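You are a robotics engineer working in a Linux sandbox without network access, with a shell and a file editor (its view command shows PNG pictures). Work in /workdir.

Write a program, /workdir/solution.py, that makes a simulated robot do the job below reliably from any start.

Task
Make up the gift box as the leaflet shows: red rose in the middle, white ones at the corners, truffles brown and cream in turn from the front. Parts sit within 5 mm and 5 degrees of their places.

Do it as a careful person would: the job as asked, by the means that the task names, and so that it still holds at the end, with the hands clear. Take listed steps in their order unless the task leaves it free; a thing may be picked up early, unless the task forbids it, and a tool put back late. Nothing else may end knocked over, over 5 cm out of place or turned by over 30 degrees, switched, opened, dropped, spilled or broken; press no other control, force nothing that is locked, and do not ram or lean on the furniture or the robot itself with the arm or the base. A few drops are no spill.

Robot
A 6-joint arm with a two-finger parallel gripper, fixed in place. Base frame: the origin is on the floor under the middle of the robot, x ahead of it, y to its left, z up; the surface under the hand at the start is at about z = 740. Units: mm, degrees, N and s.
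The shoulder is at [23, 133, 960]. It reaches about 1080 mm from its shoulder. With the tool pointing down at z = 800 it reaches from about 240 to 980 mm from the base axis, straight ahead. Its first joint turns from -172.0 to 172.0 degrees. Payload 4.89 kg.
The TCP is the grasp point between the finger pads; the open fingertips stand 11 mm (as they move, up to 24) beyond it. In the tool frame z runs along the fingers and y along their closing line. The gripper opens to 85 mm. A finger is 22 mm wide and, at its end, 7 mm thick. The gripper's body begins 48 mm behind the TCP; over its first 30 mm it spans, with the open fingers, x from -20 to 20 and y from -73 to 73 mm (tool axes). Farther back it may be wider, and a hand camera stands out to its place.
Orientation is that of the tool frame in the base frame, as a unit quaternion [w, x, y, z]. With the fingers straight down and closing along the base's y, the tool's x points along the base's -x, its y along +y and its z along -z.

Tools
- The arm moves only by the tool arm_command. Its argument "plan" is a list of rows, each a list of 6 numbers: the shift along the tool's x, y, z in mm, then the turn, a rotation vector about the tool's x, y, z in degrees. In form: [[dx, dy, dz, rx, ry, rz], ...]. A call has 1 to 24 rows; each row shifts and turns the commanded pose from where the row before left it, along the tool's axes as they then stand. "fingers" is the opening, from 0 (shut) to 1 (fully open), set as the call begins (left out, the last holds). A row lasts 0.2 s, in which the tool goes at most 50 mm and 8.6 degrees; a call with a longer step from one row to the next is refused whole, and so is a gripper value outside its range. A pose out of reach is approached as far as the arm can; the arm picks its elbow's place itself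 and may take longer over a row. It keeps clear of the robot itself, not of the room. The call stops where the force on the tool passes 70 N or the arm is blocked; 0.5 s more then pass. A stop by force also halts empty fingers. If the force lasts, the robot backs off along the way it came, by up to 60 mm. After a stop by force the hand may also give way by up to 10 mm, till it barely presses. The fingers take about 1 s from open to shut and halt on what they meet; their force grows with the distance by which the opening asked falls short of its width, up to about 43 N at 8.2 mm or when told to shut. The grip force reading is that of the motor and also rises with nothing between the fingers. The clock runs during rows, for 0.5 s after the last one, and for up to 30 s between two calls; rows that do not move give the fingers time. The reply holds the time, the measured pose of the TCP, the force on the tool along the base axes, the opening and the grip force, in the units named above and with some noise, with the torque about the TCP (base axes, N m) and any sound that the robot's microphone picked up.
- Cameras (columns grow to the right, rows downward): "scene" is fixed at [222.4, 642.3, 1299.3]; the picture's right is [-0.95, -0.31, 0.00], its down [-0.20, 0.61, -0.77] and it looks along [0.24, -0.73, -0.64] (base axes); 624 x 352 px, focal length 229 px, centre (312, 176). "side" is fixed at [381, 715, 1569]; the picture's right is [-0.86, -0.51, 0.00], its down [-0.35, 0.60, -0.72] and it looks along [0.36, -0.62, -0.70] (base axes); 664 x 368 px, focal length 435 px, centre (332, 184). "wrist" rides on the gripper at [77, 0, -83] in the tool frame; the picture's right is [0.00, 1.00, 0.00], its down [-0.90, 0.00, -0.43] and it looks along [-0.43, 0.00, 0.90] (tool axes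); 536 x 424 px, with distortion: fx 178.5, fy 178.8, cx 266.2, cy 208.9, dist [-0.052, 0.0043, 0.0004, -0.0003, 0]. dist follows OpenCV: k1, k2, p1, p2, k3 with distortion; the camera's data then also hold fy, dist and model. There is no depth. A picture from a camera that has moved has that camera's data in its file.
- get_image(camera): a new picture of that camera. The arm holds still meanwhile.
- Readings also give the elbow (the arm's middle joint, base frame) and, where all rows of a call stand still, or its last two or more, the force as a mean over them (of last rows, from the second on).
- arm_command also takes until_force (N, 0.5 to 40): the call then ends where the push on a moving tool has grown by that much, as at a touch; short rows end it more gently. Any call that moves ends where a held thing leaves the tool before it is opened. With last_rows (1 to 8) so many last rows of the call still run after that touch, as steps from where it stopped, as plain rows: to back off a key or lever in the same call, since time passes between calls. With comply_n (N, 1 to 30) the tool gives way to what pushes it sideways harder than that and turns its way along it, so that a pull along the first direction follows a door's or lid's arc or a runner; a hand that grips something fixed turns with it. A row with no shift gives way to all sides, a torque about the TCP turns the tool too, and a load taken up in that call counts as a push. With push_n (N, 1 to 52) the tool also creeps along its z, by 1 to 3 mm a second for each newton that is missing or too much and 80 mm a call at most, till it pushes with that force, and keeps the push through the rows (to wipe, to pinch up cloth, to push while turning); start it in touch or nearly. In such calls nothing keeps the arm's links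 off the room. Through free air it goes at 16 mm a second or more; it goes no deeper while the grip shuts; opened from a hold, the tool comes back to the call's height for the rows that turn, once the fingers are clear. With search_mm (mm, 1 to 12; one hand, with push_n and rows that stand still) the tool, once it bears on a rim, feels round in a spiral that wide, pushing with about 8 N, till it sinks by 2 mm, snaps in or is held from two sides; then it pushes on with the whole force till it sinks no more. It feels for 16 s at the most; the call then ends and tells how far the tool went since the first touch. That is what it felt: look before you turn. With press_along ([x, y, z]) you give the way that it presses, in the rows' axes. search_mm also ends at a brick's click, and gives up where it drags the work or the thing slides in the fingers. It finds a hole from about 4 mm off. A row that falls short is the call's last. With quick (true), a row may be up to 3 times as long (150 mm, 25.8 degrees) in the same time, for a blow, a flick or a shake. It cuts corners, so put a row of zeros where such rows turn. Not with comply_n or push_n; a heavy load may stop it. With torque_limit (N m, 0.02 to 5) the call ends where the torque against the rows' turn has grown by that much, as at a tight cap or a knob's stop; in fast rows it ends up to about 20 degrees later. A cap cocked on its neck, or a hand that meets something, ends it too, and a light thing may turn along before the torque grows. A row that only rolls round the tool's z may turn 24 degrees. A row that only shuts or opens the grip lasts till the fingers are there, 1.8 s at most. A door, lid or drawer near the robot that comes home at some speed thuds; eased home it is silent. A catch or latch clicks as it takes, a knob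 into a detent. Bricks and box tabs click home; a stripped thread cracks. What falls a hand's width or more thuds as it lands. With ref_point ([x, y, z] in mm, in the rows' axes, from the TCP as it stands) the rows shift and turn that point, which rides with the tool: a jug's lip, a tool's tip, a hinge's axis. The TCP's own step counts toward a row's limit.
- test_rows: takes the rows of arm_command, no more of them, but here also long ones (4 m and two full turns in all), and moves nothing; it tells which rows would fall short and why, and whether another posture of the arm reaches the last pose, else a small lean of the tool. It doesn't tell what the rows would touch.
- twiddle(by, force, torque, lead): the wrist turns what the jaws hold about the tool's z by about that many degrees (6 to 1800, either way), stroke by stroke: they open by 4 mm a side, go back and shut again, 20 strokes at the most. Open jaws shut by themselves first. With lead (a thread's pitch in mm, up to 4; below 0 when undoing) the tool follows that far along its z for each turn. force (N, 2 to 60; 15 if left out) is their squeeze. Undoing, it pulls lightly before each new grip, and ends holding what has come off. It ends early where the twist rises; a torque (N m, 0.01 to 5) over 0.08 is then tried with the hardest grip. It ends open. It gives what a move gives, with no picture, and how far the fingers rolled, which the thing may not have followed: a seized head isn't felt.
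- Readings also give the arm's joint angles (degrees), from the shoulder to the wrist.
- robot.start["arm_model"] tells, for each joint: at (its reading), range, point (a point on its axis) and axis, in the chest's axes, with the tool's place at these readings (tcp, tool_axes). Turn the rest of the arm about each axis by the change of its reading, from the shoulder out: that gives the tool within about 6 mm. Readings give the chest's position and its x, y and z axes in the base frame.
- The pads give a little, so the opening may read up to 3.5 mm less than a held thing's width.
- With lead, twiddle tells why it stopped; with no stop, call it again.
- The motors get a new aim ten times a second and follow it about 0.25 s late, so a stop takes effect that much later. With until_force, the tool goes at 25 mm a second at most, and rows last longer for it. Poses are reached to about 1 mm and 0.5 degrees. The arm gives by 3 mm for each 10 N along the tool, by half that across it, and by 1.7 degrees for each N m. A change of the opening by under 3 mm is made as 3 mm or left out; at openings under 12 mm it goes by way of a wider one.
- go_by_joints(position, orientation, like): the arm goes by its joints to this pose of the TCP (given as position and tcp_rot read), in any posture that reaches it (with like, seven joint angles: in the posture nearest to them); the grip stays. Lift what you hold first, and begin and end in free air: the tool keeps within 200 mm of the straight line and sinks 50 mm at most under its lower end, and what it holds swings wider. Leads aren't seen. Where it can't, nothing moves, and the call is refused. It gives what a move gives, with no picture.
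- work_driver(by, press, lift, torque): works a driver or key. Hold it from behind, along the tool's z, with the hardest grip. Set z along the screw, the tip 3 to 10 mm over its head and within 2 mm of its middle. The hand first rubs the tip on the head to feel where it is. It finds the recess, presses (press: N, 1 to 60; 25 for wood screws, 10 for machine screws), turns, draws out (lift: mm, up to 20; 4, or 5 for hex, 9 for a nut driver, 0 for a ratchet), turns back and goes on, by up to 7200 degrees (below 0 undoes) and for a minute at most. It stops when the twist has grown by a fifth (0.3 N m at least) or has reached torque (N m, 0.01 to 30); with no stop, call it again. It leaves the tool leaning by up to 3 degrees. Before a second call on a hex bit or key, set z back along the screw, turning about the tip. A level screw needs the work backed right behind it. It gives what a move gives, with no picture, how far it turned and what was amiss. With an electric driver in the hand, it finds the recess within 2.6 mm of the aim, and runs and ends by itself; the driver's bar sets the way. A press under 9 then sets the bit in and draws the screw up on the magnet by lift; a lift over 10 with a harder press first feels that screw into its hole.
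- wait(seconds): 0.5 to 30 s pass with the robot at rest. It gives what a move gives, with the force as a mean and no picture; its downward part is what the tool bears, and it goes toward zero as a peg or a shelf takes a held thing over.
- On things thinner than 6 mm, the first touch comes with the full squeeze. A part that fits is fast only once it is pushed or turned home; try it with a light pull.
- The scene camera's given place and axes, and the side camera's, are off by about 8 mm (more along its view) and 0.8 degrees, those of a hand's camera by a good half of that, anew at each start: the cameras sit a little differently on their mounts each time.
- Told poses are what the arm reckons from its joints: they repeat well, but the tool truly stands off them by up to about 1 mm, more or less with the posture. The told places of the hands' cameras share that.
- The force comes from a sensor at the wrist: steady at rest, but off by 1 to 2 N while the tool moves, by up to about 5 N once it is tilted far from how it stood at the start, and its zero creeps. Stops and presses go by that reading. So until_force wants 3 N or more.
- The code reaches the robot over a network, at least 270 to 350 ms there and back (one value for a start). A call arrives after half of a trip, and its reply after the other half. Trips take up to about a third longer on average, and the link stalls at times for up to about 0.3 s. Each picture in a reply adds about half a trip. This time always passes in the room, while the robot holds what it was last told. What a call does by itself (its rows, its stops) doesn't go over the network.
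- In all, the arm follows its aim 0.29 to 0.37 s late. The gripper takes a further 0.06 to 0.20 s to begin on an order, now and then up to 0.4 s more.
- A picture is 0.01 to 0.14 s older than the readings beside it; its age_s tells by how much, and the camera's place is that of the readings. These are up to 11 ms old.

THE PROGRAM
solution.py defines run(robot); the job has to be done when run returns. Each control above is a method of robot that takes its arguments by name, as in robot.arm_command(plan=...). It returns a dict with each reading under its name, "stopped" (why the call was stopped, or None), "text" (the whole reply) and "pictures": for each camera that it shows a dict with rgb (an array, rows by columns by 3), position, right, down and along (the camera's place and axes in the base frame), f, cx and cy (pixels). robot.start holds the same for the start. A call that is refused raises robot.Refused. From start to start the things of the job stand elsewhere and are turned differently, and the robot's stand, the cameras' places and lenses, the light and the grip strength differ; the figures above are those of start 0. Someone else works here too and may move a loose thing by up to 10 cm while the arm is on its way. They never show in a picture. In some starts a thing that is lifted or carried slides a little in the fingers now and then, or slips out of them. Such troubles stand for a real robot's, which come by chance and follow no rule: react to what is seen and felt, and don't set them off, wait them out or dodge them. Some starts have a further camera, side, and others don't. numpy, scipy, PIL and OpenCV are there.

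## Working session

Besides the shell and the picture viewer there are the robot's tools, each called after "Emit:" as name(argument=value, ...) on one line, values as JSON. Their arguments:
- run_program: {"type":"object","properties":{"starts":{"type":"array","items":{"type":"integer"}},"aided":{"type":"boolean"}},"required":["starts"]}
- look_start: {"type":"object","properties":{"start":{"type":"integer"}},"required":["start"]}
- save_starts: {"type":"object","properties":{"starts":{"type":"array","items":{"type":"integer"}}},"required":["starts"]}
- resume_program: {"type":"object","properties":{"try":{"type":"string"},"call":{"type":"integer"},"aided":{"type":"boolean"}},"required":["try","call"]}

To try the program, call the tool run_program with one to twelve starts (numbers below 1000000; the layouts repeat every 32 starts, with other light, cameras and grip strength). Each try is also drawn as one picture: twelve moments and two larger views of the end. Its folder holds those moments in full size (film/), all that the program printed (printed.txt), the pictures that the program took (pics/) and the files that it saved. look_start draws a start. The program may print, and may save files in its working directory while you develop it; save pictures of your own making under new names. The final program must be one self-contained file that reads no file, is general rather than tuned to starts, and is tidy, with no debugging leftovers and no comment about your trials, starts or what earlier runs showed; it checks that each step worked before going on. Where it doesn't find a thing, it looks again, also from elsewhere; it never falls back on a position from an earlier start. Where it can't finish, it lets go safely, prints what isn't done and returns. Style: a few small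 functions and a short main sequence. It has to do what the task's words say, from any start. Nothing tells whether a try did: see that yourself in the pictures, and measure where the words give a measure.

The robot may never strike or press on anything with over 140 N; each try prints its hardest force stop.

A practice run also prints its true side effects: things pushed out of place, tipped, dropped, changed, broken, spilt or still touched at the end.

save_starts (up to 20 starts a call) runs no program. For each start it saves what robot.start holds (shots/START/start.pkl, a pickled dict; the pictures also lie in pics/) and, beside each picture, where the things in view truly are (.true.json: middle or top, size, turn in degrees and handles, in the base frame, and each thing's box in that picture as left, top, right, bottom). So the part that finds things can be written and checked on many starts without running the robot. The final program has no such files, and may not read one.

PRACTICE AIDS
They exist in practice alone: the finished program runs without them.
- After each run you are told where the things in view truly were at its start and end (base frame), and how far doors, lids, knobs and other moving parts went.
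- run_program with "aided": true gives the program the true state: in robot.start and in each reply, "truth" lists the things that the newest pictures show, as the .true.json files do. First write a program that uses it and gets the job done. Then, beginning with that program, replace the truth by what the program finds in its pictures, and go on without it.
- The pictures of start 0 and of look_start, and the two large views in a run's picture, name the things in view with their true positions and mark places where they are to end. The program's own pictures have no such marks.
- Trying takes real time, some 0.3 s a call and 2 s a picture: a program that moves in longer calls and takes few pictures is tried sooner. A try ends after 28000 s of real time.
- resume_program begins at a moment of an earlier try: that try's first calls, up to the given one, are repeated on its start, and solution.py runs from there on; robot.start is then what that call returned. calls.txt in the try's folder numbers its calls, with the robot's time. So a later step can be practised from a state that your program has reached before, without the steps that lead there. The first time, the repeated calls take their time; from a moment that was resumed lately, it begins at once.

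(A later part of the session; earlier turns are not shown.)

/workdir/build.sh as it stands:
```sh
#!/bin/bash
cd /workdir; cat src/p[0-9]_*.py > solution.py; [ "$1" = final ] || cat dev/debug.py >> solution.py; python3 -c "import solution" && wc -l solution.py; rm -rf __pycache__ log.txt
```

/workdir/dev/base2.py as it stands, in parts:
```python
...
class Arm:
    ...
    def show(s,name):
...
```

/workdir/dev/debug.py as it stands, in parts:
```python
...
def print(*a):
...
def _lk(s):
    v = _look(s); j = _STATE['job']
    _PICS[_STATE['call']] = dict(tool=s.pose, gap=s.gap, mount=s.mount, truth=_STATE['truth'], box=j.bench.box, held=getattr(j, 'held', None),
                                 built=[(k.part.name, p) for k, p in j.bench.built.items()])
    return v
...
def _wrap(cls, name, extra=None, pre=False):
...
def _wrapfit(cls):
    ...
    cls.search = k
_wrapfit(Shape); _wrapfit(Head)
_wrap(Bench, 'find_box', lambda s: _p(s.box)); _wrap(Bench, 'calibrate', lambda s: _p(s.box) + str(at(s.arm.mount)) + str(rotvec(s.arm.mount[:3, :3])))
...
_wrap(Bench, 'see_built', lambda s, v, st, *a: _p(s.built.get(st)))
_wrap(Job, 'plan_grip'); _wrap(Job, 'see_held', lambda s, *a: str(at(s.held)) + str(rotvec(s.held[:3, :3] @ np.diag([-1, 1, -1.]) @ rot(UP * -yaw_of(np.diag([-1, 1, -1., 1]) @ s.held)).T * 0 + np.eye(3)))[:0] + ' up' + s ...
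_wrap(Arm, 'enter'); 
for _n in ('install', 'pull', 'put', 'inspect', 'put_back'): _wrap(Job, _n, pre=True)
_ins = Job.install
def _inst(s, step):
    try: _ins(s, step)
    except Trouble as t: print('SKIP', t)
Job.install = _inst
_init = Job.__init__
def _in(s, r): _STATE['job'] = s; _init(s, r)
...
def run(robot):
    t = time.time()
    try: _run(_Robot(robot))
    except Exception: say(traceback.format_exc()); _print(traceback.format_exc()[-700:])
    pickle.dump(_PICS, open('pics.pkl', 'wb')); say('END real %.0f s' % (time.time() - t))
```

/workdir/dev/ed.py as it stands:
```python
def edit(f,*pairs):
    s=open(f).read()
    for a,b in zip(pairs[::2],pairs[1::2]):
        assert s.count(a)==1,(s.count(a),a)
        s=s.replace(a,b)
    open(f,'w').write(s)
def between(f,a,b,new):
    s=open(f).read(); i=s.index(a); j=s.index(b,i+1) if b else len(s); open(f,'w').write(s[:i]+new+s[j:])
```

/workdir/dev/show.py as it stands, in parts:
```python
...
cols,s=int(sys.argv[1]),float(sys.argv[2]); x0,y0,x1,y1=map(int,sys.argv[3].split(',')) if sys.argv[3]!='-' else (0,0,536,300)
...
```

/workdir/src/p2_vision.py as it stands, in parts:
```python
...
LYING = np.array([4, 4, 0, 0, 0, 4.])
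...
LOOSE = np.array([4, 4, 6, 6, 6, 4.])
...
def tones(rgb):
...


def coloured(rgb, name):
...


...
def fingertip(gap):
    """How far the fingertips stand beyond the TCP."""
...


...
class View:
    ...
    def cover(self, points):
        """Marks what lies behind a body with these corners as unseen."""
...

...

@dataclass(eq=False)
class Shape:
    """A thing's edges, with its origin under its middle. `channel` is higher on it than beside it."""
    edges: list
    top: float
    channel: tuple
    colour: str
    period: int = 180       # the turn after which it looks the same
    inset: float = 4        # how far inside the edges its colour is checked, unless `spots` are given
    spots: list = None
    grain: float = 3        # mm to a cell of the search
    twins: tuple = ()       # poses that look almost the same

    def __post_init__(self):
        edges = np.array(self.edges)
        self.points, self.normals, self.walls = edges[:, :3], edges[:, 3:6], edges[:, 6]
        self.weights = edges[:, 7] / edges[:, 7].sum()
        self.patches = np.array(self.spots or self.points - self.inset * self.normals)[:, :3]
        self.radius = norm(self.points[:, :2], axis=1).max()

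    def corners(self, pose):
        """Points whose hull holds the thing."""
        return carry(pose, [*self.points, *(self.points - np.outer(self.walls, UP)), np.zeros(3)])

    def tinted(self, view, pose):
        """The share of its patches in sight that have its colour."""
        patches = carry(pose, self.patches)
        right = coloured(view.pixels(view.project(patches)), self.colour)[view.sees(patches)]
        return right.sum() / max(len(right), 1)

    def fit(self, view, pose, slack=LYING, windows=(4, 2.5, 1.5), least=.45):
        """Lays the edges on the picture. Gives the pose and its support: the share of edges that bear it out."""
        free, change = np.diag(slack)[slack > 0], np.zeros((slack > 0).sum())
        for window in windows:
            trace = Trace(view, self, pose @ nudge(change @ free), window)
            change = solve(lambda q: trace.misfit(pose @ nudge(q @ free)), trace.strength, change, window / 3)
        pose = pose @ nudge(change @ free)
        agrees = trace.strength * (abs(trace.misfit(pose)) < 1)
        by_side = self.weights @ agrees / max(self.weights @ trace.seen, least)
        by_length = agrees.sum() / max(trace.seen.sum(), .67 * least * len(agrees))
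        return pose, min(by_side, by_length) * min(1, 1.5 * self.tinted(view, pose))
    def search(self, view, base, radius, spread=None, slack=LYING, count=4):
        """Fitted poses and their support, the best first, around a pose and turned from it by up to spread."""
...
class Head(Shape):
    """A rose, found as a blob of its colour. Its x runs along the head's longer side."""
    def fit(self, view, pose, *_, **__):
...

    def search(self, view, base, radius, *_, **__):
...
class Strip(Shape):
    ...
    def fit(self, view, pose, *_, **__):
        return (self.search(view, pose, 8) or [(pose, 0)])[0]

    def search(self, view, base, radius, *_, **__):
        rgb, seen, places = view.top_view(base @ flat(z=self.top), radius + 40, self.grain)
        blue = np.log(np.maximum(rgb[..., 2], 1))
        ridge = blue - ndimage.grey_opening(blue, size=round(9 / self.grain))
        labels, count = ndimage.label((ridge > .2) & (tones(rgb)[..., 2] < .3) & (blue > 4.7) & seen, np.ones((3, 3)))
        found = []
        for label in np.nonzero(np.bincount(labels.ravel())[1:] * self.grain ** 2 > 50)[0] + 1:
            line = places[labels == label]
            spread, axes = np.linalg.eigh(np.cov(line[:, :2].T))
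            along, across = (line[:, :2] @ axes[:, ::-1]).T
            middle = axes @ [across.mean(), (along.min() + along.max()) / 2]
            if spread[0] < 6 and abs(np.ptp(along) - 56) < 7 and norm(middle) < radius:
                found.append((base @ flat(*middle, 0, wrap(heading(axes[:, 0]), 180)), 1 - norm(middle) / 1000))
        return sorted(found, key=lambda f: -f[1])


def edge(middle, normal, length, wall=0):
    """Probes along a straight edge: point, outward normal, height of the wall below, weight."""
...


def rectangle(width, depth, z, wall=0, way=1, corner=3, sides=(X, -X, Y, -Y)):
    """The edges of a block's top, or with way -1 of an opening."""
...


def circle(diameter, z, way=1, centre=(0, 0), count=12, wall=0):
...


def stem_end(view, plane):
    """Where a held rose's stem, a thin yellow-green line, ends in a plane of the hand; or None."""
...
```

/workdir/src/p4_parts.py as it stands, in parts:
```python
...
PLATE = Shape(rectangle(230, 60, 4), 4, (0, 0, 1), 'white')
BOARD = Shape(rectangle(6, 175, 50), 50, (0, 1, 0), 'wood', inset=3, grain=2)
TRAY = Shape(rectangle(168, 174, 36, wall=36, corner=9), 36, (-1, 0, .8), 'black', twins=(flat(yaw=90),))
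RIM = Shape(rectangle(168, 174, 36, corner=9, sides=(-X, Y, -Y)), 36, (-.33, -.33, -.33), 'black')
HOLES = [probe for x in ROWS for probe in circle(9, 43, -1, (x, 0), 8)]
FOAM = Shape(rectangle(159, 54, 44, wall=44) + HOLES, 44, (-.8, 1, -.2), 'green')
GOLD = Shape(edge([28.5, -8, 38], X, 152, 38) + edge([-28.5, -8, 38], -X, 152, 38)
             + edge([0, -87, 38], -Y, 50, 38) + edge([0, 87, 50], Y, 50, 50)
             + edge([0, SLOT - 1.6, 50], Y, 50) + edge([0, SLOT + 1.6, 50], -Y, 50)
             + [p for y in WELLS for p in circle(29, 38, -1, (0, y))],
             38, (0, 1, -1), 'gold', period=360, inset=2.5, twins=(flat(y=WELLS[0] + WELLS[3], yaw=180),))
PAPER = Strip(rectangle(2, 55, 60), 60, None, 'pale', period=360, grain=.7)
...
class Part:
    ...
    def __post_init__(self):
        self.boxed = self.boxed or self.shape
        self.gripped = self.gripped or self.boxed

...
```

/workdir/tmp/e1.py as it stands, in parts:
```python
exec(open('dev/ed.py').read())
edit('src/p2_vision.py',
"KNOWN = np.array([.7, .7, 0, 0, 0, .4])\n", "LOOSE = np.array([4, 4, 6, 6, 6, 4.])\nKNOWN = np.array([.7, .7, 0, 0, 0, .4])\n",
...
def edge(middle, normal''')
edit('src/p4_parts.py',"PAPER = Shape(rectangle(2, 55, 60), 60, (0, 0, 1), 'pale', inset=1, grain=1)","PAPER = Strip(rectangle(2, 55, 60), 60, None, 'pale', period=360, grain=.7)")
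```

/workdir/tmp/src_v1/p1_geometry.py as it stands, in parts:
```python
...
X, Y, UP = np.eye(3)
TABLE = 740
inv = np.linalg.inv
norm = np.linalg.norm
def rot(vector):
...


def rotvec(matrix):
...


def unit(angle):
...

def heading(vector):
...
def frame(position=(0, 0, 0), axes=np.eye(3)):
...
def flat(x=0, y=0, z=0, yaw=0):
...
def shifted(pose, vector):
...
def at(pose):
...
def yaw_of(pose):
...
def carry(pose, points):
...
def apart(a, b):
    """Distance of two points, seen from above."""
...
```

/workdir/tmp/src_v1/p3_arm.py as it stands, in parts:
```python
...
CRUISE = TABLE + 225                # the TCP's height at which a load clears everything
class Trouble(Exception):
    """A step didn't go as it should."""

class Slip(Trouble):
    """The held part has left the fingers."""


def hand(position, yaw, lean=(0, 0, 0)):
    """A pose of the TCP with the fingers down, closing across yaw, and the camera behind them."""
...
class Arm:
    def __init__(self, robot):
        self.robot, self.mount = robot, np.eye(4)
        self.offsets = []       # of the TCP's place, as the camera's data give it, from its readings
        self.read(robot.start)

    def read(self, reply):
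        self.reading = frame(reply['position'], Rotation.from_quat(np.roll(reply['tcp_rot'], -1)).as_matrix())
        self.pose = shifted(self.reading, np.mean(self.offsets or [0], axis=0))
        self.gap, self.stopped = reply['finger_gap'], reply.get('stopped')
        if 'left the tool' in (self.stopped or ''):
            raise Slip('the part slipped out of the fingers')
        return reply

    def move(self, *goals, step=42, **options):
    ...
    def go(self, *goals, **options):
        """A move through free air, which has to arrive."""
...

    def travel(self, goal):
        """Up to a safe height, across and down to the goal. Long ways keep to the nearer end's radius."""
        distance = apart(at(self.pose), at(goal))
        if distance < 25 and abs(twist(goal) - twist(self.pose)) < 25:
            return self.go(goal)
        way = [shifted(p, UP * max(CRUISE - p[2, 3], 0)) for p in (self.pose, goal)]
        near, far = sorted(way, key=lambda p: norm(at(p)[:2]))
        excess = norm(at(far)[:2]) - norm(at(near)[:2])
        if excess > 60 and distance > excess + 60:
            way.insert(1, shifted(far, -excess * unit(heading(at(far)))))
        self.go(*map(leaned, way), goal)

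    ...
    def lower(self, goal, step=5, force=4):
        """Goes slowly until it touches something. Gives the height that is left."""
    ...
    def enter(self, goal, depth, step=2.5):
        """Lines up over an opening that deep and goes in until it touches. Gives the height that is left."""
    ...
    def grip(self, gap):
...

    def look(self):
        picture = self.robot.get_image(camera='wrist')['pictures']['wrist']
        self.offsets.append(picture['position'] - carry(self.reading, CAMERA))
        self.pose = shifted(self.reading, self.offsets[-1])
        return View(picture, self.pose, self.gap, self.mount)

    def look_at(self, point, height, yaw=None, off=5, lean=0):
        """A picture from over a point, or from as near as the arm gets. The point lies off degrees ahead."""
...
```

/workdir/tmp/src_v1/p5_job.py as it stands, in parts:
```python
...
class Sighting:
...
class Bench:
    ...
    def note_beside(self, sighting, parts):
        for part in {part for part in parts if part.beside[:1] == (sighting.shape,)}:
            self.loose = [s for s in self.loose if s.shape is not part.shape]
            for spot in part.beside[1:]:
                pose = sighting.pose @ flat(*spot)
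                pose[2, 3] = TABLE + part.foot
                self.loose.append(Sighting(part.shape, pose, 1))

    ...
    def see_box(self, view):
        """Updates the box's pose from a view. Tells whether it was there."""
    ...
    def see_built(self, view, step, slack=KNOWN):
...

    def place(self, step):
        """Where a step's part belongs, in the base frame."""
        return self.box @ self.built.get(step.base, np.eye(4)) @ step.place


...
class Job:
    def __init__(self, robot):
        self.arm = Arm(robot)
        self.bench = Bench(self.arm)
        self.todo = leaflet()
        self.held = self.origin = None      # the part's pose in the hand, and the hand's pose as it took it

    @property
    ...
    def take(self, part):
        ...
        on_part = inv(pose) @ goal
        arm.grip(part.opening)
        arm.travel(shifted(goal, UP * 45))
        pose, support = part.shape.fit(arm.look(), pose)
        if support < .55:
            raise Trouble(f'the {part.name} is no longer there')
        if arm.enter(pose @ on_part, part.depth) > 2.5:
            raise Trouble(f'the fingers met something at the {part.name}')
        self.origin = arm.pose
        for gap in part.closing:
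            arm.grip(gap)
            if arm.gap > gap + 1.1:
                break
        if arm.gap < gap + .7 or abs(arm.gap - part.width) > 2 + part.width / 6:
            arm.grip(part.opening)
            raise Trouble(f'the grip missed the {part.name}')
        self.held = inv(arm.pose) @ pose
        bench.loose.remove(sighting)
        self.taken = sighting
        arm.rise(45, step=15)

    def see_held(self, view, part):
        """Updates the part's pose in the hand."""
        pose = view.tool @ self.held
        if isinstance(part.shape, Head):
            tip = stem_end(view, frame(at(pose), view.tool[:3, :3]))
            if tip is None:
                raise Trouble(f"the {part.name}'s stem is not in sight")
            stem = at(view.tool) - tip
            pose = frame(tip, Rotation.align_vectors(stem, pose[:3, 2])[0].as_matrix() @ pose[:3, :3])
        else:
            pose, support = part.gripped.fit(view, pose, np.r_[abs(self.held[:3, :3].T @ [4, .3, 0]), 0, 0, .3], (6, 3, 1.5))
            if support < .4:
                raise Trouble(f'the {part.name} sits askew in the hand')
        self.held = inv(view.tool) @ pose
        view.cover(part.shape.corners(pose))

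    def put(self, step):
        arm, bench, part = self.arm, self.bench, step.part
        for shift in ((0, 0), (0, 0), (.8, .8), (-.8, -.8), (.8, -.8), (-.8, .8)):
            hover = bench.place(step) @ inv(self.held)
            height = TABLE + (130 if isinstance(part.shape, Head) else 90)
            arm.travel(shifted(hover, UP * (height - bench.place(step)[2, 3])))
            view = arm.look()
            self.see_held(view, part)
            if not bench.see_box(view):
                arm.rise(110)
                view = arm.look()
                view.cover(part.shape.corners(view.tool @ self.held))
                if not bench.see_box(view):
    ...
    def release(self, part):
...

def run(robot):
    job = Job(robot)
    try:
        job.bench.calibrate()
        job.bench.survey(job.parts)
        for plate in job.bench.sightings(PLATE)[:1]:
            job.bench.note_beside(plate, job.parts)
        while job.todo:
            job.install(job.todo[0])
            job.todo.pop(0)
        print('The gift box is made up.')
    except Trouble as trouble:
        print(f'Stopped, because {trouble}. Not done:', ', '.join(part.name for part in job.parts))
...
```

View /workdir/tmp/a.png

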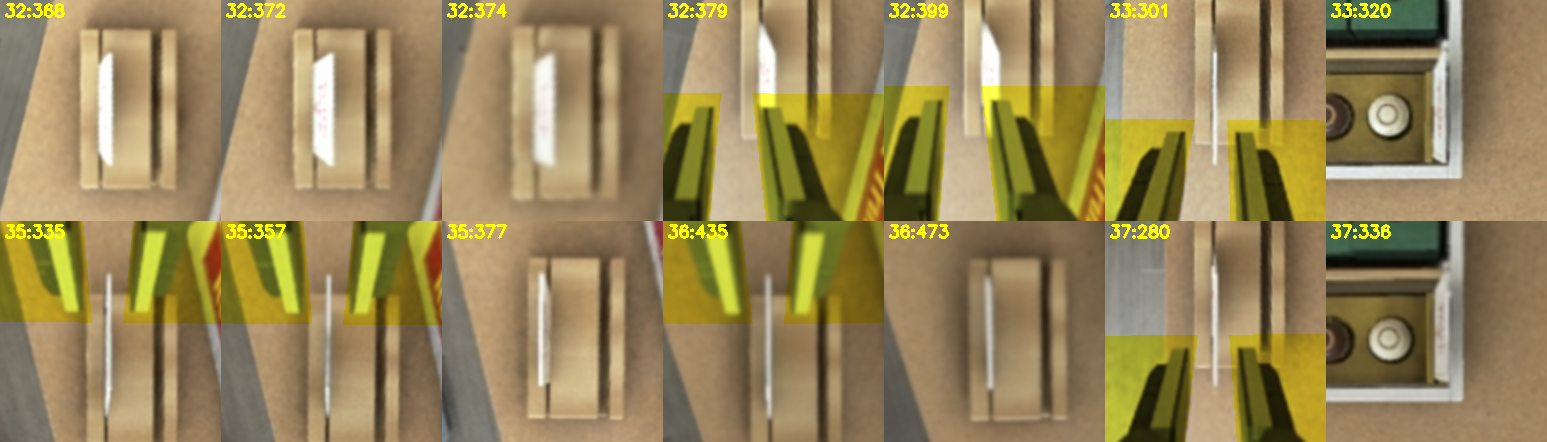

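```bash
cd /workdir && cat > tmp/e2.py <<'E'
exec(open('dev/ed.py').read())
edit('src/p2_vision.py',
"        return (self.search(view, pose, 8) or [(pose, 0)])[0]\n", "        return pose, len(self.search(view, pose, 14))\n",
"size=round(9 / self.grain)", "size=round(15 / self.grain)",
"if spread[0] < 6 and abs(np.ptp(along) - 56) < 7 and", "if spread[0] < 12 and 49 < np.ptp(along) < 75 and",
"(ridge > .2) & (tones(rgb)[..., 2] < .3) & (blue > 4.7) & seen", "(ridge > .15) & coloured(rgb, self.colour) & seen")
edit('src/p3_arm.py',
'''class Slip(Trouble):
    """The held part has left the fingers."""
''','''class Astray(Trouble):
    """A part is neither in the hand nor in its place, but somewhere near a spot."""

    def __init__(self, text, spot):
        super().__init__(text)
        self.spot = spot
''',
"        self.read(robot.start)\n","        self.load = None        # the held part's pose in the hand\n        self.read(robot.start)\n",
'''        self.gap, self.stopped = reply['finger_gap'], reply.get('stopped')
        if 'left the tool' in (self.stopped or ''):
            raise Slip('the part slipped out of the fingers')
        return reply
''','''        self.gap, self.squeeze = reply['finger_gap'], reply['grasp_force']
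        if self.load is not None and (self.gap < .8 or self.squeeze < 1):
            spot, self.load = at(self.pose @ self.load), None
            raise Astray('the part slipped out of the fingers', spot)
        return reply
''',
"    def travel(self, goal):","    def travel(self, goal, cruise=CRUISE):",
"max(CRUISE - p[2, 3], 0)","max(cruise - p[2, 3], 0)",
'''    def look(self):''','''    def release(self, by):
        self.load = None
        self.grip(min(self.gap + by, 85))
        self.rise(40, step=15)

    def look(self):''')
between('src/p4_parts.py','@dataclass(eq=False)\nclass Part','@dataclass(eq=False)\nclass Step','''@dataclass(eq=False)
class Part:
    name: str
    shape: Shape
    foot: float             # its height over the table while it waits
    grips: list             # (x, y, yaw) of the hand on it
    depth: float            # of the fingertips below its top
    width: float            # between the fingers
    opening: float          # to take it
    closing: tuple          # openings to ask for, until it's felt
    release: float          # how far the fingers open to let go
    sink: float             # how far the hand takes it down into the box or the part that takes it
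    short: float            # how far short of that it may be felt to stop
    drop: float = 0         # how far it then slides by itself, where there's no room for the fingers
    lift: float = 85        # its height over the table while it's carried
    boxed: Shape = None     # how it looks in the box, if different
    beside: tuple = ()      # a shape next to which it waits, and the places there

    def __post_init__(self):
        self.boxed = self.boxed or self.shape

    def grasp(self, grip):
        """The hand's pose on the part."""
        return hand([*grip[:2], self.shape.top - self.depth + fingertip(self.width)], grip[2])


def truffle(name, channel, colour, x):
    ring = Shape(circle(14.6, 30) + circle(9.6, 30, -1), 30, channel, colour, 1, spots=circle(4, 30), grain=1)
    return Part(name, ring, 3.5, [(0, 0, 90)], 16.5, 25.6, 38, (21,), 6, sink=13, short=4, drop=3.5, lift=120,
                beside=(PLATE, flat(x), flat(-x)))


def rose(colour):
    head = Head(circle(50, 92, wall=25), 92, None, colour, spots=circle(10, 92) + circle(22, 92), grain=1.5)
    return Part(colour + ' rose', head, 5, [(0, 0, 0)], 22, 36, 52, (43, 40, 37, 34, 31), 8, sink=45, short=9, lift=130)


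DIVIDER = Part('divider', BOARD, 6, [(0, 0, 90)], 25, 6, 20, (0,), 8, sink=52, short=20,
               boxed=replace(BOARD, channel=(1, 0, -1)))
LINER = Part('liner', TRAY, 0, [(82.6, 0, 90)], 17, 2.8, 20, (0,), 11, sink=20, short=4, drop=32, boxed=RIM)
BAR = Part('foam bar', FOAM, 0, [(0, 0, 0)], 17, 47.6, 62, (44,), 10, sink=25, short=4, drop=23,
           boxed=replace(FOAM, edges=rectangle(159, 54, 44) + HOLES))
INSERT = Part('insert', GOLD, 0, [(0, -7.35, 180), (0, -7.35, 0)], 14, 16.4, 30, (0,), 11, sink=52, short=20)
CARD = Part('card', PAPER, 6.5, [(0, 0, 90), (0, 0, -90)], 20, 1.6, 20, (0,), 12, sink=12, short=6, lift=120,
            boxed=Shape(edge([.8, 0, 60], X, 50), 60, (0, 0, 1), 'pale', inset=3),
            beside=(BOARD, flat(-33), flat(33, yaw=180)))
BROWN = truffle('brown truffle', (1, 0, -.8), 'brown', 29)
CREAM = truffle('cream truffle', (0, -.5, -.5), 'pale', 87)
RED, WHITE, PINK = rose('red'), rose('white'), rose('pink')


''')
edit('src/p5_job.py',"pose = sighting.pose @ flat(*spot)","pose = sighting.pose @ spot",
"        self.held = self.origin = None      # the part's pose in the hand, and the hand's pose as it took it\n","        self.origin = None      # where the held part was taken\n",
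"    def place(self, step):",'''    def views_around(self, spot):
        """Four pictures of a spot on the table, from all sides."""
        views = []
        for turn, side in ((45, 1), (45, -1), (-45, -1), (-45, 1)):
            yaw = heading(spot) + turn
            views.append(self.arm.look_at(np.r_[spot[:2], TABLE] + 130 * side * unit(yaw + 90), 300, yaw, off=7))
        return views

    def place(self, step):''')
between('src/p5_job.py','        self.origin = arm.pose\n','def run(robot)','''        for gap in part.closing:
            arm.grip(gap)
            if arm.squeeze > 2.5:
                break
        if arm.gap < .8 or arm.squeeze < 1.5 or abs(arm.gap - part.width) > 2 + part.width / 6:
            arm.grip(part.opening)
            raise Trouble(f'the grip missed the {part.name}')
        bench.loose.remove(sighting)
        arm.load, self.origin = inv(on_part), pose
        arm.rise(45, step=15)

    def see_stem(self, view):
        """Updates a rose's pose in the hand from where its stem ends."""
        pose = view.tool @ self.arm.load
        tip = stem_end(view, frame(at(pose), view.tool[:3, :3]))
        if tip is None:
            raise Trouble("the rose's stem is not in sight")
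        turn = Rotation.align_vectors(at(view.tool) - tip, pose[:3, 2])[0].as_matrix()
        self.arm.load = inv(view.tool) @ frame(tip, turn @ pose[:3, :3])

    def hover(self, step):
        """Brings the held part over its place and looks at that. Tells whether it's still under the part."""
        arm, bench, part = self.arm, self.bench, step.part
        place = bench.place(step)
        goal = shifted(place, UP * (TABLE + part.lift - place[2, 3])) @ inv(arm.load)
        arm.travel(goal, cruise=goal[2, 3])
        for rise in (0, 110):
            arm.rise(rise)
            view = arm.look()
            if isinstance(part.shape, Head):
                self.see_stem(view)
            view.cover(part.shape.corners(view.tool @ arm.load))
            if bench.see_box(view):
                if step.base and step.base.part is not LINER:
                    bench.see_built(view, step.base)
                return apart(at(place), at(bench.place(step))) < 15
        raise Trouble('the box is not where it was')

    def put(self, step):
        arm, part = self.arm, step.part
        for shift in ((0, 0), (0, 0), (.8, .8), (-.8, -.8), (.8, -.8), (-.8, .8)):
            if self.hover(step):
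                goal = self.bench.place(step) @ flat(*shift, part.drop or -2) @ inv(arm.load)
                arm.go(shifted(goal, UP * min(arm.pose[2, 3] - goal[2, 3], part.sink + 70)), step=20)
                if arm.enter(goal, part.sink + 2, np.clip(part.sink / 12, 1, 2.5)) < part.short:
                    return arm.release(part.release)
                arm.rise(20, step=10)
        raise Trouble(f'the {part.name} does not go in')

    def put_back(self, part):
        arm = self.arm
        arm.travel(shifted(self.origin @ inv(arm.load), UP * 60))
        arm.enter(self.origin @ inv(arm.load), 45)
        arm.release(part.release)
        self.bench.loose.append(Sighting(part.shape, self.origin, 1))

    def inspect(self, step):
        """Checks from above that a part sits in its place."""
        bench, part = self.bench, step.part
        for height, turn in ((200, 0), (250, 90)):
            vantage = carry(bench.place(step), [-110 * (part is CARD), 0, part.shape.top])
            yaw = yaw_of(bench.place(step)) if part is CARD else None
            view = self.arm.look_at(vantage, height, yaw, off=5 - 10 * (part is CARD))
            bench.see_box(view)
            pose, support = part.boxed.fit(view, bench.place(step), LOOSE, (6, 4, 2.5, 1.5), least=.2)
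            error = inv(bench.place(step)) @ pose
            if support > .55 and norm(at(error)[:2]) < 5 and abs(error[2, 3]) < 6 and norm(rotvec(error[:3, :3])) < 5:
                bench.built[step] = inv(bench.box) @ bench.place(step)
                return part is LINER or bench.see_built(view, step, LYING)
        raise Astray(f'the {part.name} does not sit in its place', at(bench.place(step)))

    def centre(self, liner):
        """Squares the liner in its bay: the fingertips run along where its side walls belong."""
        arm, place = self.arm, self.bench.place(liner)
        tips = [place @ hand([70.2 * side, y, 26 + fingertip(0)], 0) for side, y in
                ((0, 0), (.9, 40), (1, 40), (1, -40), (.9, -40), (-.9, -40), (-1, -40), (-1, 40), (-.9, 40))]
        arm.grip(0)
        arm.travel(shifted(tips[0], UP * 45))
        if arm.lower(tips[0]) > 2:
            raise Astray('the fingers met something in the liner', at(place))
        for pose in tips[1:]:
            arm.go(pose, step=20)
        arm.rise(40)

    def install(self, step):
        spot = None
        for _ in range(6):
            try:
                if spot is not None:
                    self.arm.grip(0)
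                    self.bench.views_around(spot)
                    self.bench.loose.append(Sighting(step.part.shape, flat(*spot[:2], TABLE + step.part.foot), 1))
                    spot = None
                if self.arm.load is not None:
                    self.put_back(step.part)
                self.take(step.part)
                self.put(step)
                self.inspect(step)
                return step.part is LINER and self.centre(step)
            except Trouble as trouble:
                print(trouble)
                spot = getattr(trouble, 'spot', spot)
        raise Trouble(f'gave up on the {step.part.name}')


''')
edit('dev/debug.py',"held=getattr(j, 'held', None)","held=s.load",
"_wrap(Job, 'plan_grip'); _wrap(Job, 'see_held', lambda s, *a: str(at(s.held)) + str(rotvec(s.held[:3, :3] @ np.diag([-1, 1, -1.]) @ rot(UP * -yaw_of(np.diag([-1, 1, -1., 1]) @ s.held)).T * 0 + np.eye(3)))[:0] + ' up' + str(100 * s.held[:3, 2]))",
"_wrap(Job, 'plan_grip'); _wrap(Job, 'see_stem', lambda s, *a: str(at(s.arm.load)))",
"'inspect', 'put_back')","'inspect', 'put_back', 'centre', 'retrieve', 'rescue')",
"_wrapfit(Shape); _wrapfit(Head)","_wrapfit(Shape); _wrapfit(Head); _wrapfit(Strip)",
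'''    except Trouble as t: print('SKIP', t)''','''    except Trouble as t:
        if step.part.lift < 100: raise
        print('SKIP', t)''',
"traceback.format_exc()[-700:]","traceback.format_exc()[-300:]")
edit('dev/show.py',".gripped",".shape")
E
python3 tmp/e2.py && python3 tmp/t34.py && ./build.sh
```

```text
32 | 368h -33.7 26.3 y-15.9 | 370h -37.8 21.9 y-15.3 | 372h -3.7 1.0 y0.7,-16.4 -11.9 y5.8,-37.4 30.2 y-14.3 | 374h -4.0 0.3 y0.5,28.8 2.8 y0.1 | 376h -4.1 1.0 y0.9,-39.1 27.8 y-14.7 | 379h -33.5 53.7 y-13.2,59.8 34.7 y-13.5 | 385h -2.6 0.7 y1.9,-34.6 34.6 y-15.4 | 388h -31.1 55.3 y-12.6,61.0 35.1 y-13.4 | 396h -1.6 0.3 y1.7,-33.5 34.0 y-12.9 | 399h -32.0 52.5 y-13.6,61.0 36.8 y-13.5 | 404h -33.4 34.0 y-12.5 | 407h -30.5 56.4 y-14.4,61.1 38.6 y-13.3
33 | 298h  | 301h 30.5 21.4 y0.1 | 320b 
35 | 332h  | 335h  | 354h  | 357h  | 377h -6.5 -6.3 y-1.3,-32.1 -24.6 y14.0 | 380h  | 394h  | 397h 
36 | 426h  | 428h  | 430h  | 432h  | 435h 71.4 -20.8 y13.8,106.6 -22.2 y16.8 | 452h  | 455h -3.4 -6.6 y-1.6,71.3 -21.5 y13.8,107.0 -23.0 y18.2 | 473h -5.5 -7.7 y-1.0 | 476h -3.4 -7.3 y-0.2,71.7 -21.2 y14.1,106.5 -22.3 y17.9 | 493h  | 496h -3.7 -8.4 y-0.6,71.0 -21.4 y14.4,106.7 -22.5 y19.2
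37 | 277h  | 280h  | 318h -3.5 -0.7 y0.4 | 321h  | 336b 
1062 solution.py
```

```bash
cd /workdir && cat > tmp/e3.py <<'E'
exec(open('dev/ed.py').read())
between('src/p2_vision.py',"        blue = np.log(np.maximum(rgb[..., 2], 1))","        found = []\n        for label",'''        whiteness = tones(rgb) @ [1, -1, -2]
        ridge = whiteness - ndimage.grey_opening(whiteness, size=round(15 / self.grain))
        peak = np.maximum(ndimage.maximum_filter(ridge, round(25 / self.grain)), .7)
        labels = ndimage.label((ridge > peak / 2) & coloured(rgb, self.colour) & seen, np.ones((3, 3)))[0]
''')
E
python3 tmp/e3.py && python3 tmp/t34.py
```

```text
32 | 368h -2.3 0.7 y0.0 | 370h -3.5 0.4 y-0.8 | 372h -3.7 0.7 y-0.0 | 374h -4.0 0.7 y-0.4,28.8 2.4 y-0.0 | 376h -4.2 0.7 y0.1 | 379h 59.8 32.9 y-13.7 | 385h -2.6 0.7 y1.5 | 388h 60.8 32.7 y-13.7 | 396h -1.6 0.3 y1.1 | 399h  | 404h -1.5 0.7 y1.3 | 407h 
33 | 298h -2.5 0.3 y0.1 | 301h -0.3 1.4 y0.2 | 320b 
35 | 332h -2.9 0.7 y0.0 | 335h -1.0 -6.7 y-0.6 | 354h -1.5 0.0 y-0.1 | 357h -1.7 -6.6 y-0.8 | 377h -5.3 0.7 y-0.9 | 380h -5.3 -6.3 y0.6,84.5 -30.3 y16.9 | 394h -6.0 2.5 y-0.8 | 397h -6.1 -4.5 y-1.2,83.2 -24.4 y16.8
36 | 426h -3.8 -0.0 y0.3 | 428h -4.2 -0.4 y0.7 | 430h 1.4 0.4 y0.9 | 432h -4.2 -0.0 y0.2,62.0 111.9 y15.1 | 435h -2.5 -7.4 y0.4,-66.5 -96.9 y13.7 | 452h -2.4 -0.3 y0.9 | 455h -2.7 -6.7 y0.8 | 473h -2.5 -1.0 y1.4 | 476h -2.3 -8.1 y1.4 | 493h -2.9 -1.1 y0.6 | 496h -2.9 -8.4 y0.3
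37 | 277h -1.6 0.7 y0.1 | 280h -0.3 4.2 y0.6 | 318h -0.2 1.1 y1.2 | 321h -0.1 3.1 y0.8 | 336b 84.4 42.7 y4.6
```

```bash
cd /workdir && ./build.sh
```

```text
1063 solution.py
```

Emit:
run_program(starts=[39,42,43,44,45,46], aided=true)

```text
start 39: the program ran to its end; ended at 946 s after 491 calls; force stops 0; side effects: gift rose6 is still touched; picture: runs/018_start39/film.png
truly, at the start (base frame, mm): wooden gift box middle [774.0, 65.0, 770.0], turned -102.0 degrees; plywood divider middle [592.0, 114.0, 771.0], turned -9.0 degrees; plastic liner middle [649.0, -248.0, 758.0], turned -81.0 degrees; foam bar middle [890.0, -169.0, 762.0], turned 4.0 degrees; foam bar middle [944.0, -324.0, 762.0], turned 124.0 degrees; foam bar middle [827.0, -412.0, 762.0], turned 92.0 degrees; short rose middle [784.0, 432.0, 795.0], turned -78.0 degrees; short rose middle [858.0, 449.0, 795.0], turned -38.0 degrees; short rose middle [740.0, 270.0, 795.0], turned 2.0 degrees; short rose middle [812.0, 285.0, 795.0], turned 42.0 degrees; short rose middle [890.0, 298.0, 795.0], turned 82.0 degrees; short rose middle [707.0, 416.0, 795.0], turned 122.0 degrees; short rose middle [871.0, 373.0, 795.0], turned 162.0 degrees; short rose middle [724.0, 342.0, 795.0], turned -158.0 degrees; short rose middle [798.0, 357.0, 795.0], turned -118.0 degrees; truffle insert middle [635.0, -431.0, 765.0], turned 113.0 degrees
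truly, at the end (base frame, mm): wooden gift box middle [774.0, 65.0, 770.0], turned -102.0 degrees; plywood divider middle [762.0, 10.0, 773.0], turned -102.0 degrees; plastic liner middle [781.0, 103.0, 766.0], turned -102.0 degrees; foam bar middle [727.0, 114.0, 774.0], turned -102.0 degrees; foam bar middle [782.0, 102.0, 774.0], turned 79.0 degrees; foam bar middle [835.0, 92.0, 774.0], turned 78.0 degrees; short rose middle [737.0, 168.0, 801.0], turned 137.0 degrees; short rose middle [858.0, 449.0, 795.0], turned -38.0 degrees; short rose middle [847.0, 145.0, 801.0], turned -36.0 degrees; short rose middle [812.0, 285.0, 795.0], turned 42.0 degrees; short rose middle [780.0, 101.0, 801.0], turned -45.0 degrees; short rose middle [707.0, 416.0, 795.0], turned 122.0 degrees; short rose middle [858.0, 371.0, 976.0], turned 160.0 degrees; short rose middle [724.0, 342.0, 795.0], turned -158.0 degrees; short rose middle [824.0, 36.0, 801.0], turned 138.0 degrees; truffle insert middle [755.0, -29.0, 773.0], turned -101.0 degrees
[162] the insert is no longer there; [364] the arm fell short of its goal; [461] the rose's stem is not in sight; [462] the arm fell short of its goal; [463] the arm fell short of its goal; [464] the arm fell short of its goal; [465] the arm fell short of its goal; [466] the arm fell short of its goal; [466] SKIP gave up on the white rose; [467] the arm fell short of its goal; [468] the arm fell short of its goal; [469] the arm fell short of its goal; [470] the arm fell short of its goal; [471] the arm fell short of its goal; [472] the arm fell short of its goal; [472] SKIP gave up on the pink rose; [473] the arm fell short of its goal; [474] the arm fell short of its goal; [475] the arm fell short of its goal; [476] the arm fell short of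 its goal; [477] the arm fell short of its goal; [478] the arm fell short of its goal; [478] SKIP gave up on the pink rose; [479] the arm fell short of its goal; [480] the arm fell short of its goal; [481] the arm fell short of its goal; [482] the arm fell short of its goal; [483] the arm fell short of its goal; [484] the arm fell short of its goal; [484] SKIP gave up on the pink rose; [485] the arm fell short of its goal; [486] the arm fell short of its goal; [487] the arm fell short of its goal; [488] the arm fell short of its goal; [489] the arm fell short of its goal; [490] the arm fell short of its goal; [490] SKIP gave up on the pink rose; [490] The gift box is made up.;

start 42: the program ran to its end; ended at 1053 s after 623 calls; force stops 0; side effects: gift foam2 is still touched; picture: runs/018_start42/film.png
truly, at the start (base frame, mm): wooden gift box middle [791.0, 48.0, 770.0], turned -88.0 degrees; plywood divider middle [622.0, 90.0, 771.0], turned 27.0 degrees; plastic liner middle [641.0, -218.0, 758.0], turned -90.0 degrees; foam bar middle [931.0, -136.0, 762.0], turned 3.0 degrees; foam bar middle [840.0, -235.0, 762.0], turned 8.0 degrees; foam bar middle [947.0, -413.0, 762.0], turned 40.0 degrees; short rose middle [755.0, 409.0, 795.0], turned -75.0 degrees; short rose middle [828.0, 431.0, 795.0], turned -35.0 degrees; short rose middle [722.0, 244.0, 795.0], turned 5.0 degrees; short rose middle [793.0, 264.0, 795.0], turned 45.0 degrees; short rose middle [869.0, 282.0, 795.0], turned 85.0 degrees; short rose middle [679.0, 388.0, 795.0], turned 125.0 degrees; short rose middle [846.0, 356.0, 795.0], turned 165.0 degrees; short rose middle [701.0, 315.0, 795.0], turned -155.0 degrees; short rose middle [774.0, 335.0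, 795.0], turned -115.0 degrees; truffle insert middle [700.0, -457.0, 765.0], turned -12.0 degrees
truly, at the end (base frame, mm): wooden gift box middle [921.0, 141.0, 770.0], turned -75.0 degrees; plywood divider middle [935.0, 86.0, 773.0], turned 104.0 degrees; plastic liner middle [912.0, 181.0, 766.0], turned -76.0 degrees; foam bar middle [859.0, 167.0, 774.0], turned -76.0 degrees; foam bar middle [966.0, 190.0, 802.0], turned -60.0 degrees; foam bar middle [964.0, 194.0, 979.0], turned -78.0 degrees; short rose middle [754.0, 416.0, 795.0], turned -73.0 degrees; short rose middle [824.0, 440.0, 795.0], turned -33.0 degrees; short rose middle [723.0, 252.0, 795.0], turned 7.0 degrees; short rose middle [793.0, 271.0, 795.0], turned 47.0 degrees; short rose middle [872.0, 292.0, 795.0], turned 87.0 degrees; short rose middle [679.0, 392.0, 795.0], turned 127.0 degrees; short rose middle [845.0, 366.0, 795.0], turned 165.0 degrees; short rose middle [704.0, 322.0, 795.0], turned -153.0 degrees; short rose middle [776.0, 343.0, 795.0], turned -113.0 degrees; truffle insert middle [700.0, -457.0, 765.0], turned -12.0 degrees
[106] the foam bar does not sit in its place; [158] the foam bar does not go in; [205] the foam bar does not go in; [252] the foam bar does not go in; [344] the foam bar does not go in; [396] the foam bar does not go in; [462] the foam bar does not go in; [516] the foam bar does not go in; [570] the foam bar does not go in; [622] the foam bar does not go in; [622] Stopped, because gave up on the foam bar. Not done: foam bar, foam bar, insert, brown truffle, cream truffle, brown truffle, cream truffle, card, red rose, white rose, white rose, white rose, white rose, pink rose, pink rose, pink rose, pink rose;

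start 43: the program ran to its end; ended at 676 s after 386 calls; force stops 0; side effects: gift foam1 is still touched; picture: runs/018_start43/film.png
truly, at the start (base frame, mm): wooden gift box middle [761.0, -65.0, 770.0], turned -90.0 degrees; plywood divider middle [623.0, -160.0, 771.0], turned 0.0 degrees; plastic liner middle [653.0, -369.0, 758.0], turned 9.0 degrees; foam bar middle [845.0, -270.0, 762.0], turned -1.0 degrees; foam bar middle [848.0, -367.0, 762.0], turned -2.0 degrees; foam bar middle [895.0, -516.0, 762.0], turned 66.0 degrees; short rose middle [753.0, 348.0, 795.0], turned -73.0 degrees; short rose middle [825.0, 372.0, 795.0], turned -33.0 degrees; short rose middle [724.0, 183.0, 795.0], turned 7.0 degrees; short rose middle [795.0, 205.0, 795.0], turned 47.0 degrees; short rose middle [871.0, 225.0, 795.0], turned 87.0 degrees; short rose middle [677.0, 326.0, 795.0], turned 127.0 degrees; short rose middle [845.0, 298.0, 795.0], turned 167.0 degrees; short rose middle [702.0, 253.0, 795.0], turned -153.0 degrees; short rose middle [774.0, 275.0, 795.0], turned -113.0 degrees; truffle insert middle [636.0, -560.0, 765.0], turned 106.0 degrees
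truly, at the end (base frame, mm): wooden gift box middle [761.0, -65.0, 770.0], turned -90.0 degrees; plywood divider middle [761.0, -122.0, 773.0], turned 90.0 degrees; plastic liner middle [763.0, -24.0, 766.0], turned 90.0 degrees; foam bar middle [720.0, -24.0, 774.0], turned -89.0 degrees; foam bar middle [706.0, -25.0, 938.0], turned -90.0 degrees; foam bar middle [895.0, -516.0, 762.0], turned 66.0 degrees; short rose middle [753.0, 348.0, 795.0], turned -73.0 degrees; short rose middle [825.0, 372.0, 795.0], turned -33.0 degrees; short rose middle [724.0, 183.0, 795.0], turned 7.0 degrees; short rose middle [795.0, 205.0, 795.0], turned 47.0 degrees; short rose middle [871.0, 225.0, 795.0], turned 87.0 degrees; short rose middle [677.0, 326.0, 795.0], turned 127.0 degrees; short rose middle [845.0, 298.0, 795.0], turned 167.0 degrees; short rose middle [702.0, 253.0, 795.0], turned -153.0 degrees; short rose middle [774.0, 275.0, 795.0], turned -113.0 degrees; truffle insert middle [636.0, -560.0, 765.0], turned 106.0 degrees
[101] the foam bar does not sit in its place; [119] the foam bar is no longer there; [191] the foam bar does not go in; [256] the foam bar does not go in; [323] the foam bar does not go in; [385] the foam bar does not go in; [385] Stopped, because gave up on the foam bar. Not done: foam bar, foam bar, foam bar, insert, brown truffle, cream truffle, brown truffle, cream truffle, card, red rose, white rose, white rose, white rose, white rose, pink rose, pink rose, pink rose, pink rose;

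start 44: the program ran to its end; ended at 652 s after 371 calls; force stops 0; side effects: gift foam1 is still touched; picture: runs/018_start44/film.png
truly, at the start (base frame, mm): wooden gift box middle [720.0, -11.0, 770.0], turned -93.0 degrees; plywood divider middle [542.0, 92.0, 771.0], turned -2.0 degrees; plastic liner middle [578.0, -288.0, 758.0], turned -93.0 degrees; foam bar middle [809.0, -218.0, 762.0], turned -3.0 degrees; foam bar middle [794.0, -303.0, 762.0], turned -8.0 degrees; foam bar middle [780.0, -467.0, 762.0], turned -97.0 degrees; short rose middle [734.0, 353.0, 795.0], turned -92.0 degrees; short rose middle [810.0, 352.0, 795.0], turned -52.0 degrees; short rose middle [653.0, 206.0, 795.0], turned -12.0 degrees; short rose middle [727.0, 203.0, 795.0], turned 28.0 degrees; short rose middle [805.0, 197.0, 795.0], turned 68.0 degrees; short rose middle [655.0, 356.0, 795.0], turned 108.0 degrees; short rose middle [805.0, 275.0, 795.0], turned 148.0 degrees; short rose middle [654.0, 279.0, 795.0], turned -172.0 degrees; short rose middle [730.0, 276.0, 795.0], turned -132.0 degrees; truffle insert middle [623.0, -474.0, 765.0], turned 55.0 degrees
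truly, at the end (base frame, mm): wooden gift box middle [720.0, -11.0, 770.0], turned -93.0 degrees; plywood divider middle [716.0, -67.0, 773.0], turned 87.0 degrees; plastic liner middle [724.0, 31.0, 766.0], turned -93.0 degrees; foam bar middle [674.0, 33.0, 774.0], turned -94.0 degrees; foam bar middle [665.0, 31.0, 938.0], turned -93.0 degrees; foam bar middle [780.0, -467.0, 762.0], turned -97.0 degrees; short rose middle [734.0, 353.0, 795.0], turned -92.0 degrees; short rose middle [810.0, 352.0, 795.0], turned -52.0 degrees; short rose middle [653.0, 206.0, 795.0], turned -12.0 degrees; short rose middle [727.0, 203.0, 795.0], turned 28.0 degrees; short rose middle [805.0, 197.0, 795.0], turned 68.0 degrees; short rose middle [655.0, 356.0, 795.0], turned 108.0 degrees; short rose middle [805.0, 275.0, 795.0], turned 148.0 degrees; short rose middle [654.0, 279.0, 795.0], turned -172.0 degrees; short rose middle [730.0, 276.0, 795.0], turned -132.0 degrees; truffle insert middle [623.0, -474.0, 765.0], turned 55.0 degrees
[104] the foam bar does not sit in its place; [169] the foam bar does not go in; [238] the foam bar does not go in; [239] the part slipped out of the fingers; [303] the foam bar does not go in; [370] the foam bar does not go in; [370] Stopped, because gave up on the foam bar. Not done: foam bar, foam bar, foam bar, insert, brown truffle, cream truffle, brown truffle, cream truffle, card, red rose, white rose, white rose, white rose, white rose, pink rose, pink rose, pink rose, pink rose;

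start 45: the program ran to its end; ended at 742 s after 428 calls; force stops 0; side effects: gift foam1 is still touched; picture: runs/018_start45/film.png
truly, at the start (base frame, mm): wooden gift box middle [736.0, -64.0, 770.0], turned -87.0 degrees; plywood divider middle [593.0, -74.0, 771.0], turned 6.0 degrees; plastic liner middle [589.0, -316.0, 758.0], turned -96.0 degrees; foam bar middle [789.0, -251.0, 762.0], turned -2.0 degrees; foam bar middle [794.0, -377.0, 762.0], turned -9.0 degrees; foam bar middle [899.0, -519.0, 762.0], turned -28.0 degrees; short rose middle [712.0, 328.0, 795.0], turned -82.0 degrees; short rose middle [787.0, 340.0, 795.0], turned -42.0 degrees; short rose middle [658.0, 169.0, 795.0], turned -2.0 degrees; short rose middle [731.0, 180.0, 795.0], turned 38.0 degrees; short rose middle [809.0, 187.0, 795.0], turned 78.0 degrees; short rose middle [634.0, 318.0, 795.0], turned 118.0 degrees; short rose middle [795.0, 263.0, 795.0], turned 158.0 degrees; short rose middle [646.0, 242.0, 795.0], turned -162.0 degrees; short rose middle [722.0, 252.0, 795.0], turned -122.0 degrees; truffle insert middle [669.0, -558.0, 765.0], turned 20.0 degrees
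truly, at the end (base frame, mm): wooden gift box middle [736.0, -64.0, 770.0], turned -87.0 degrees; plywood divider middle [739.0, -120.0, 773.0], turned 93.0 degrees; plastic liner middle [736.0, -23.0, 766.0], turned -87.0 degrees; foam bar middle [695.0, -25.0, 774.0], turned -90.0 degrees; foam bar middle [678.0, -28.0, 937.0], turned -87.0 degrees; foam bar middle [899.0, -519.0, 762.0], turned -28.0 degrees; short rose middle [712.0, 328.0, 795.0], turned -82.0 degrees; short rose middle [787.0, 340.0, 795.0], turned -42.0 degrees; short rose middle [658.0, 169.0, 795.0], turned -2.0 degrees; short rose middle [731.0, 180.0, 795.0], turned 38.0 degrees; short rose middle [809.0, 187.0, 795.0], turned 78.0 degrees; short rose middle [634.0, 318.0, 795.0], turned 118.0 degrees; short rose middle [795.0, 263.0, 795.0], turned 158.0 degrees; short rose middle [646.0, 242.0, 795.0], turned -162.0 degrees; short rose middle [722.0, 252.0, 795.0], turned -122.0 degrees; truffle insert middle [669.0, -558.0, 765.0], turned 20.0 degrees
[108] the foam bar does not sit in its place; [178] the foam bar does not go in; [237] the foam bar does not go in; [299] the foam bar does not go in; [358] the foam bar does not go in; [427] the foam bar does not go in; [427] Stopped, because gave up on the foam bar. Not done: foam bar, foam bar, foam bar, insert, brown truffle, cream truffle, brown truffle, cream truffle, card, red rose, white rose, white rose, white rose, white rose, pink rose, pink rose, pink rose, pink rose;

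start 46: the program ran to its end; ended at 516 s after 306 calls; force stops 0; side effects: gift foam1 is still touched; picture: runs/018_start46/film.png
truly, at the start (base frame, mm): wooden gift box middle [784.0, -60.0, 770.0], turned -96.0 degrees; plywood divider middle [625.0, -57.0, 771.0], turned 15.0 degrees; plastic liner middle [637.0, -304.0, 758.0], turned -90.0 degrees; foam bar middle [851.0, -277.0, 762.0], turned -6.0 degrees; foam bar middle [856.0, -373.0, 762.0], turned 168.0 degrees; foam bar middle [895.0, -515.0, 762.0], turned 42.0 degrees; short rose middle [759.0, 329.0, 795.0], turned -63.0 degrees; short rose middle [826.0, 365.0, 795.0], turned -23.0 degrees; short rose middle [760.0, 161.0, 795.0], turned 17.0 degrees; short rose middle [826.0, 195.0, 795.0], turned 57.0 degrees; short rose middle [897.0, 228.0, 795.0], turned 97.0 degrees; short rose middle [689.0, 293.0, 795.0], turned 137.0 degrees; short rose middle [859.0, 295.0, 795.0], turned 177.0 degrees; short rose middle [726.0, 226.0, 795.0], turned -143.0 degrees; short rose middle [793.0, 260.0, 795.0], turned -103.0 degrees; truffle insert middle [638.0, -522.0, 765.0], turned -178.0 degrees
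truly, at the end (base frame, mm): wooden gift box middle [784.0, -60.0, 770.0], turned -96.0 degrees; plywood divider middle [777.0, -115.0, 773.0], turned 84.0 degrees; plastic liner middle [788.0, -21.0, 766.0], turned -95.0 degrees; foam bar middle [769.0, -24.0, 791.0], turned -72.0 degrees; foam bar middle [733.0, -16.0, 957.0], turned 84.0 degrees; foam bar middle [895.0, -515.0, 762.0], turned 42.0 degrees; short rose middle [759.0, 329.0, 795.0], turned -63.0 degrees; short rose middle [826.0, 365.0, 795.0], turned -23.0 degrees; short rose middle [760.0, 161.0, 795.0], turned 17.0 degrees; short rose middle [826.0, 195.0, 795.0], turned 57.0 degrees; short rose middle [897.0, 228.0, 795.0], turned 97.0 degrees; short rose middle [689.0, 293.0, 795.0], turned 137.0 degrees; short rose middle [859.0, 295.0, 795.0], turned 177.0 degrees; short rose middle [726.0, 226.0, 795.0], turned -143.0 degrees; short rose middle [793.0, 260.0, 795.0], turned -103.0 degrees; truffle insert middle [638.0, -522.0, 765.0], turned -178.0 degrees
[103] the foam bar does not sit in its place; [157] the foam bar does not go in; [158] the part slipped out of the fingers; [208] the foam bar does not go in; [255] the foam bar does not go in; [305] the foam bar does not go in; [305] Stopped, because gave up on the foam bar. Not done: foam bar, foam bar, foam bar, insert, brown truffle, cream truffle, brown truffle, cream truffle, card, red rose, white rose, white rose, white rose, white rose, pink rose, pink rose, pink rose, pink rose;
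```

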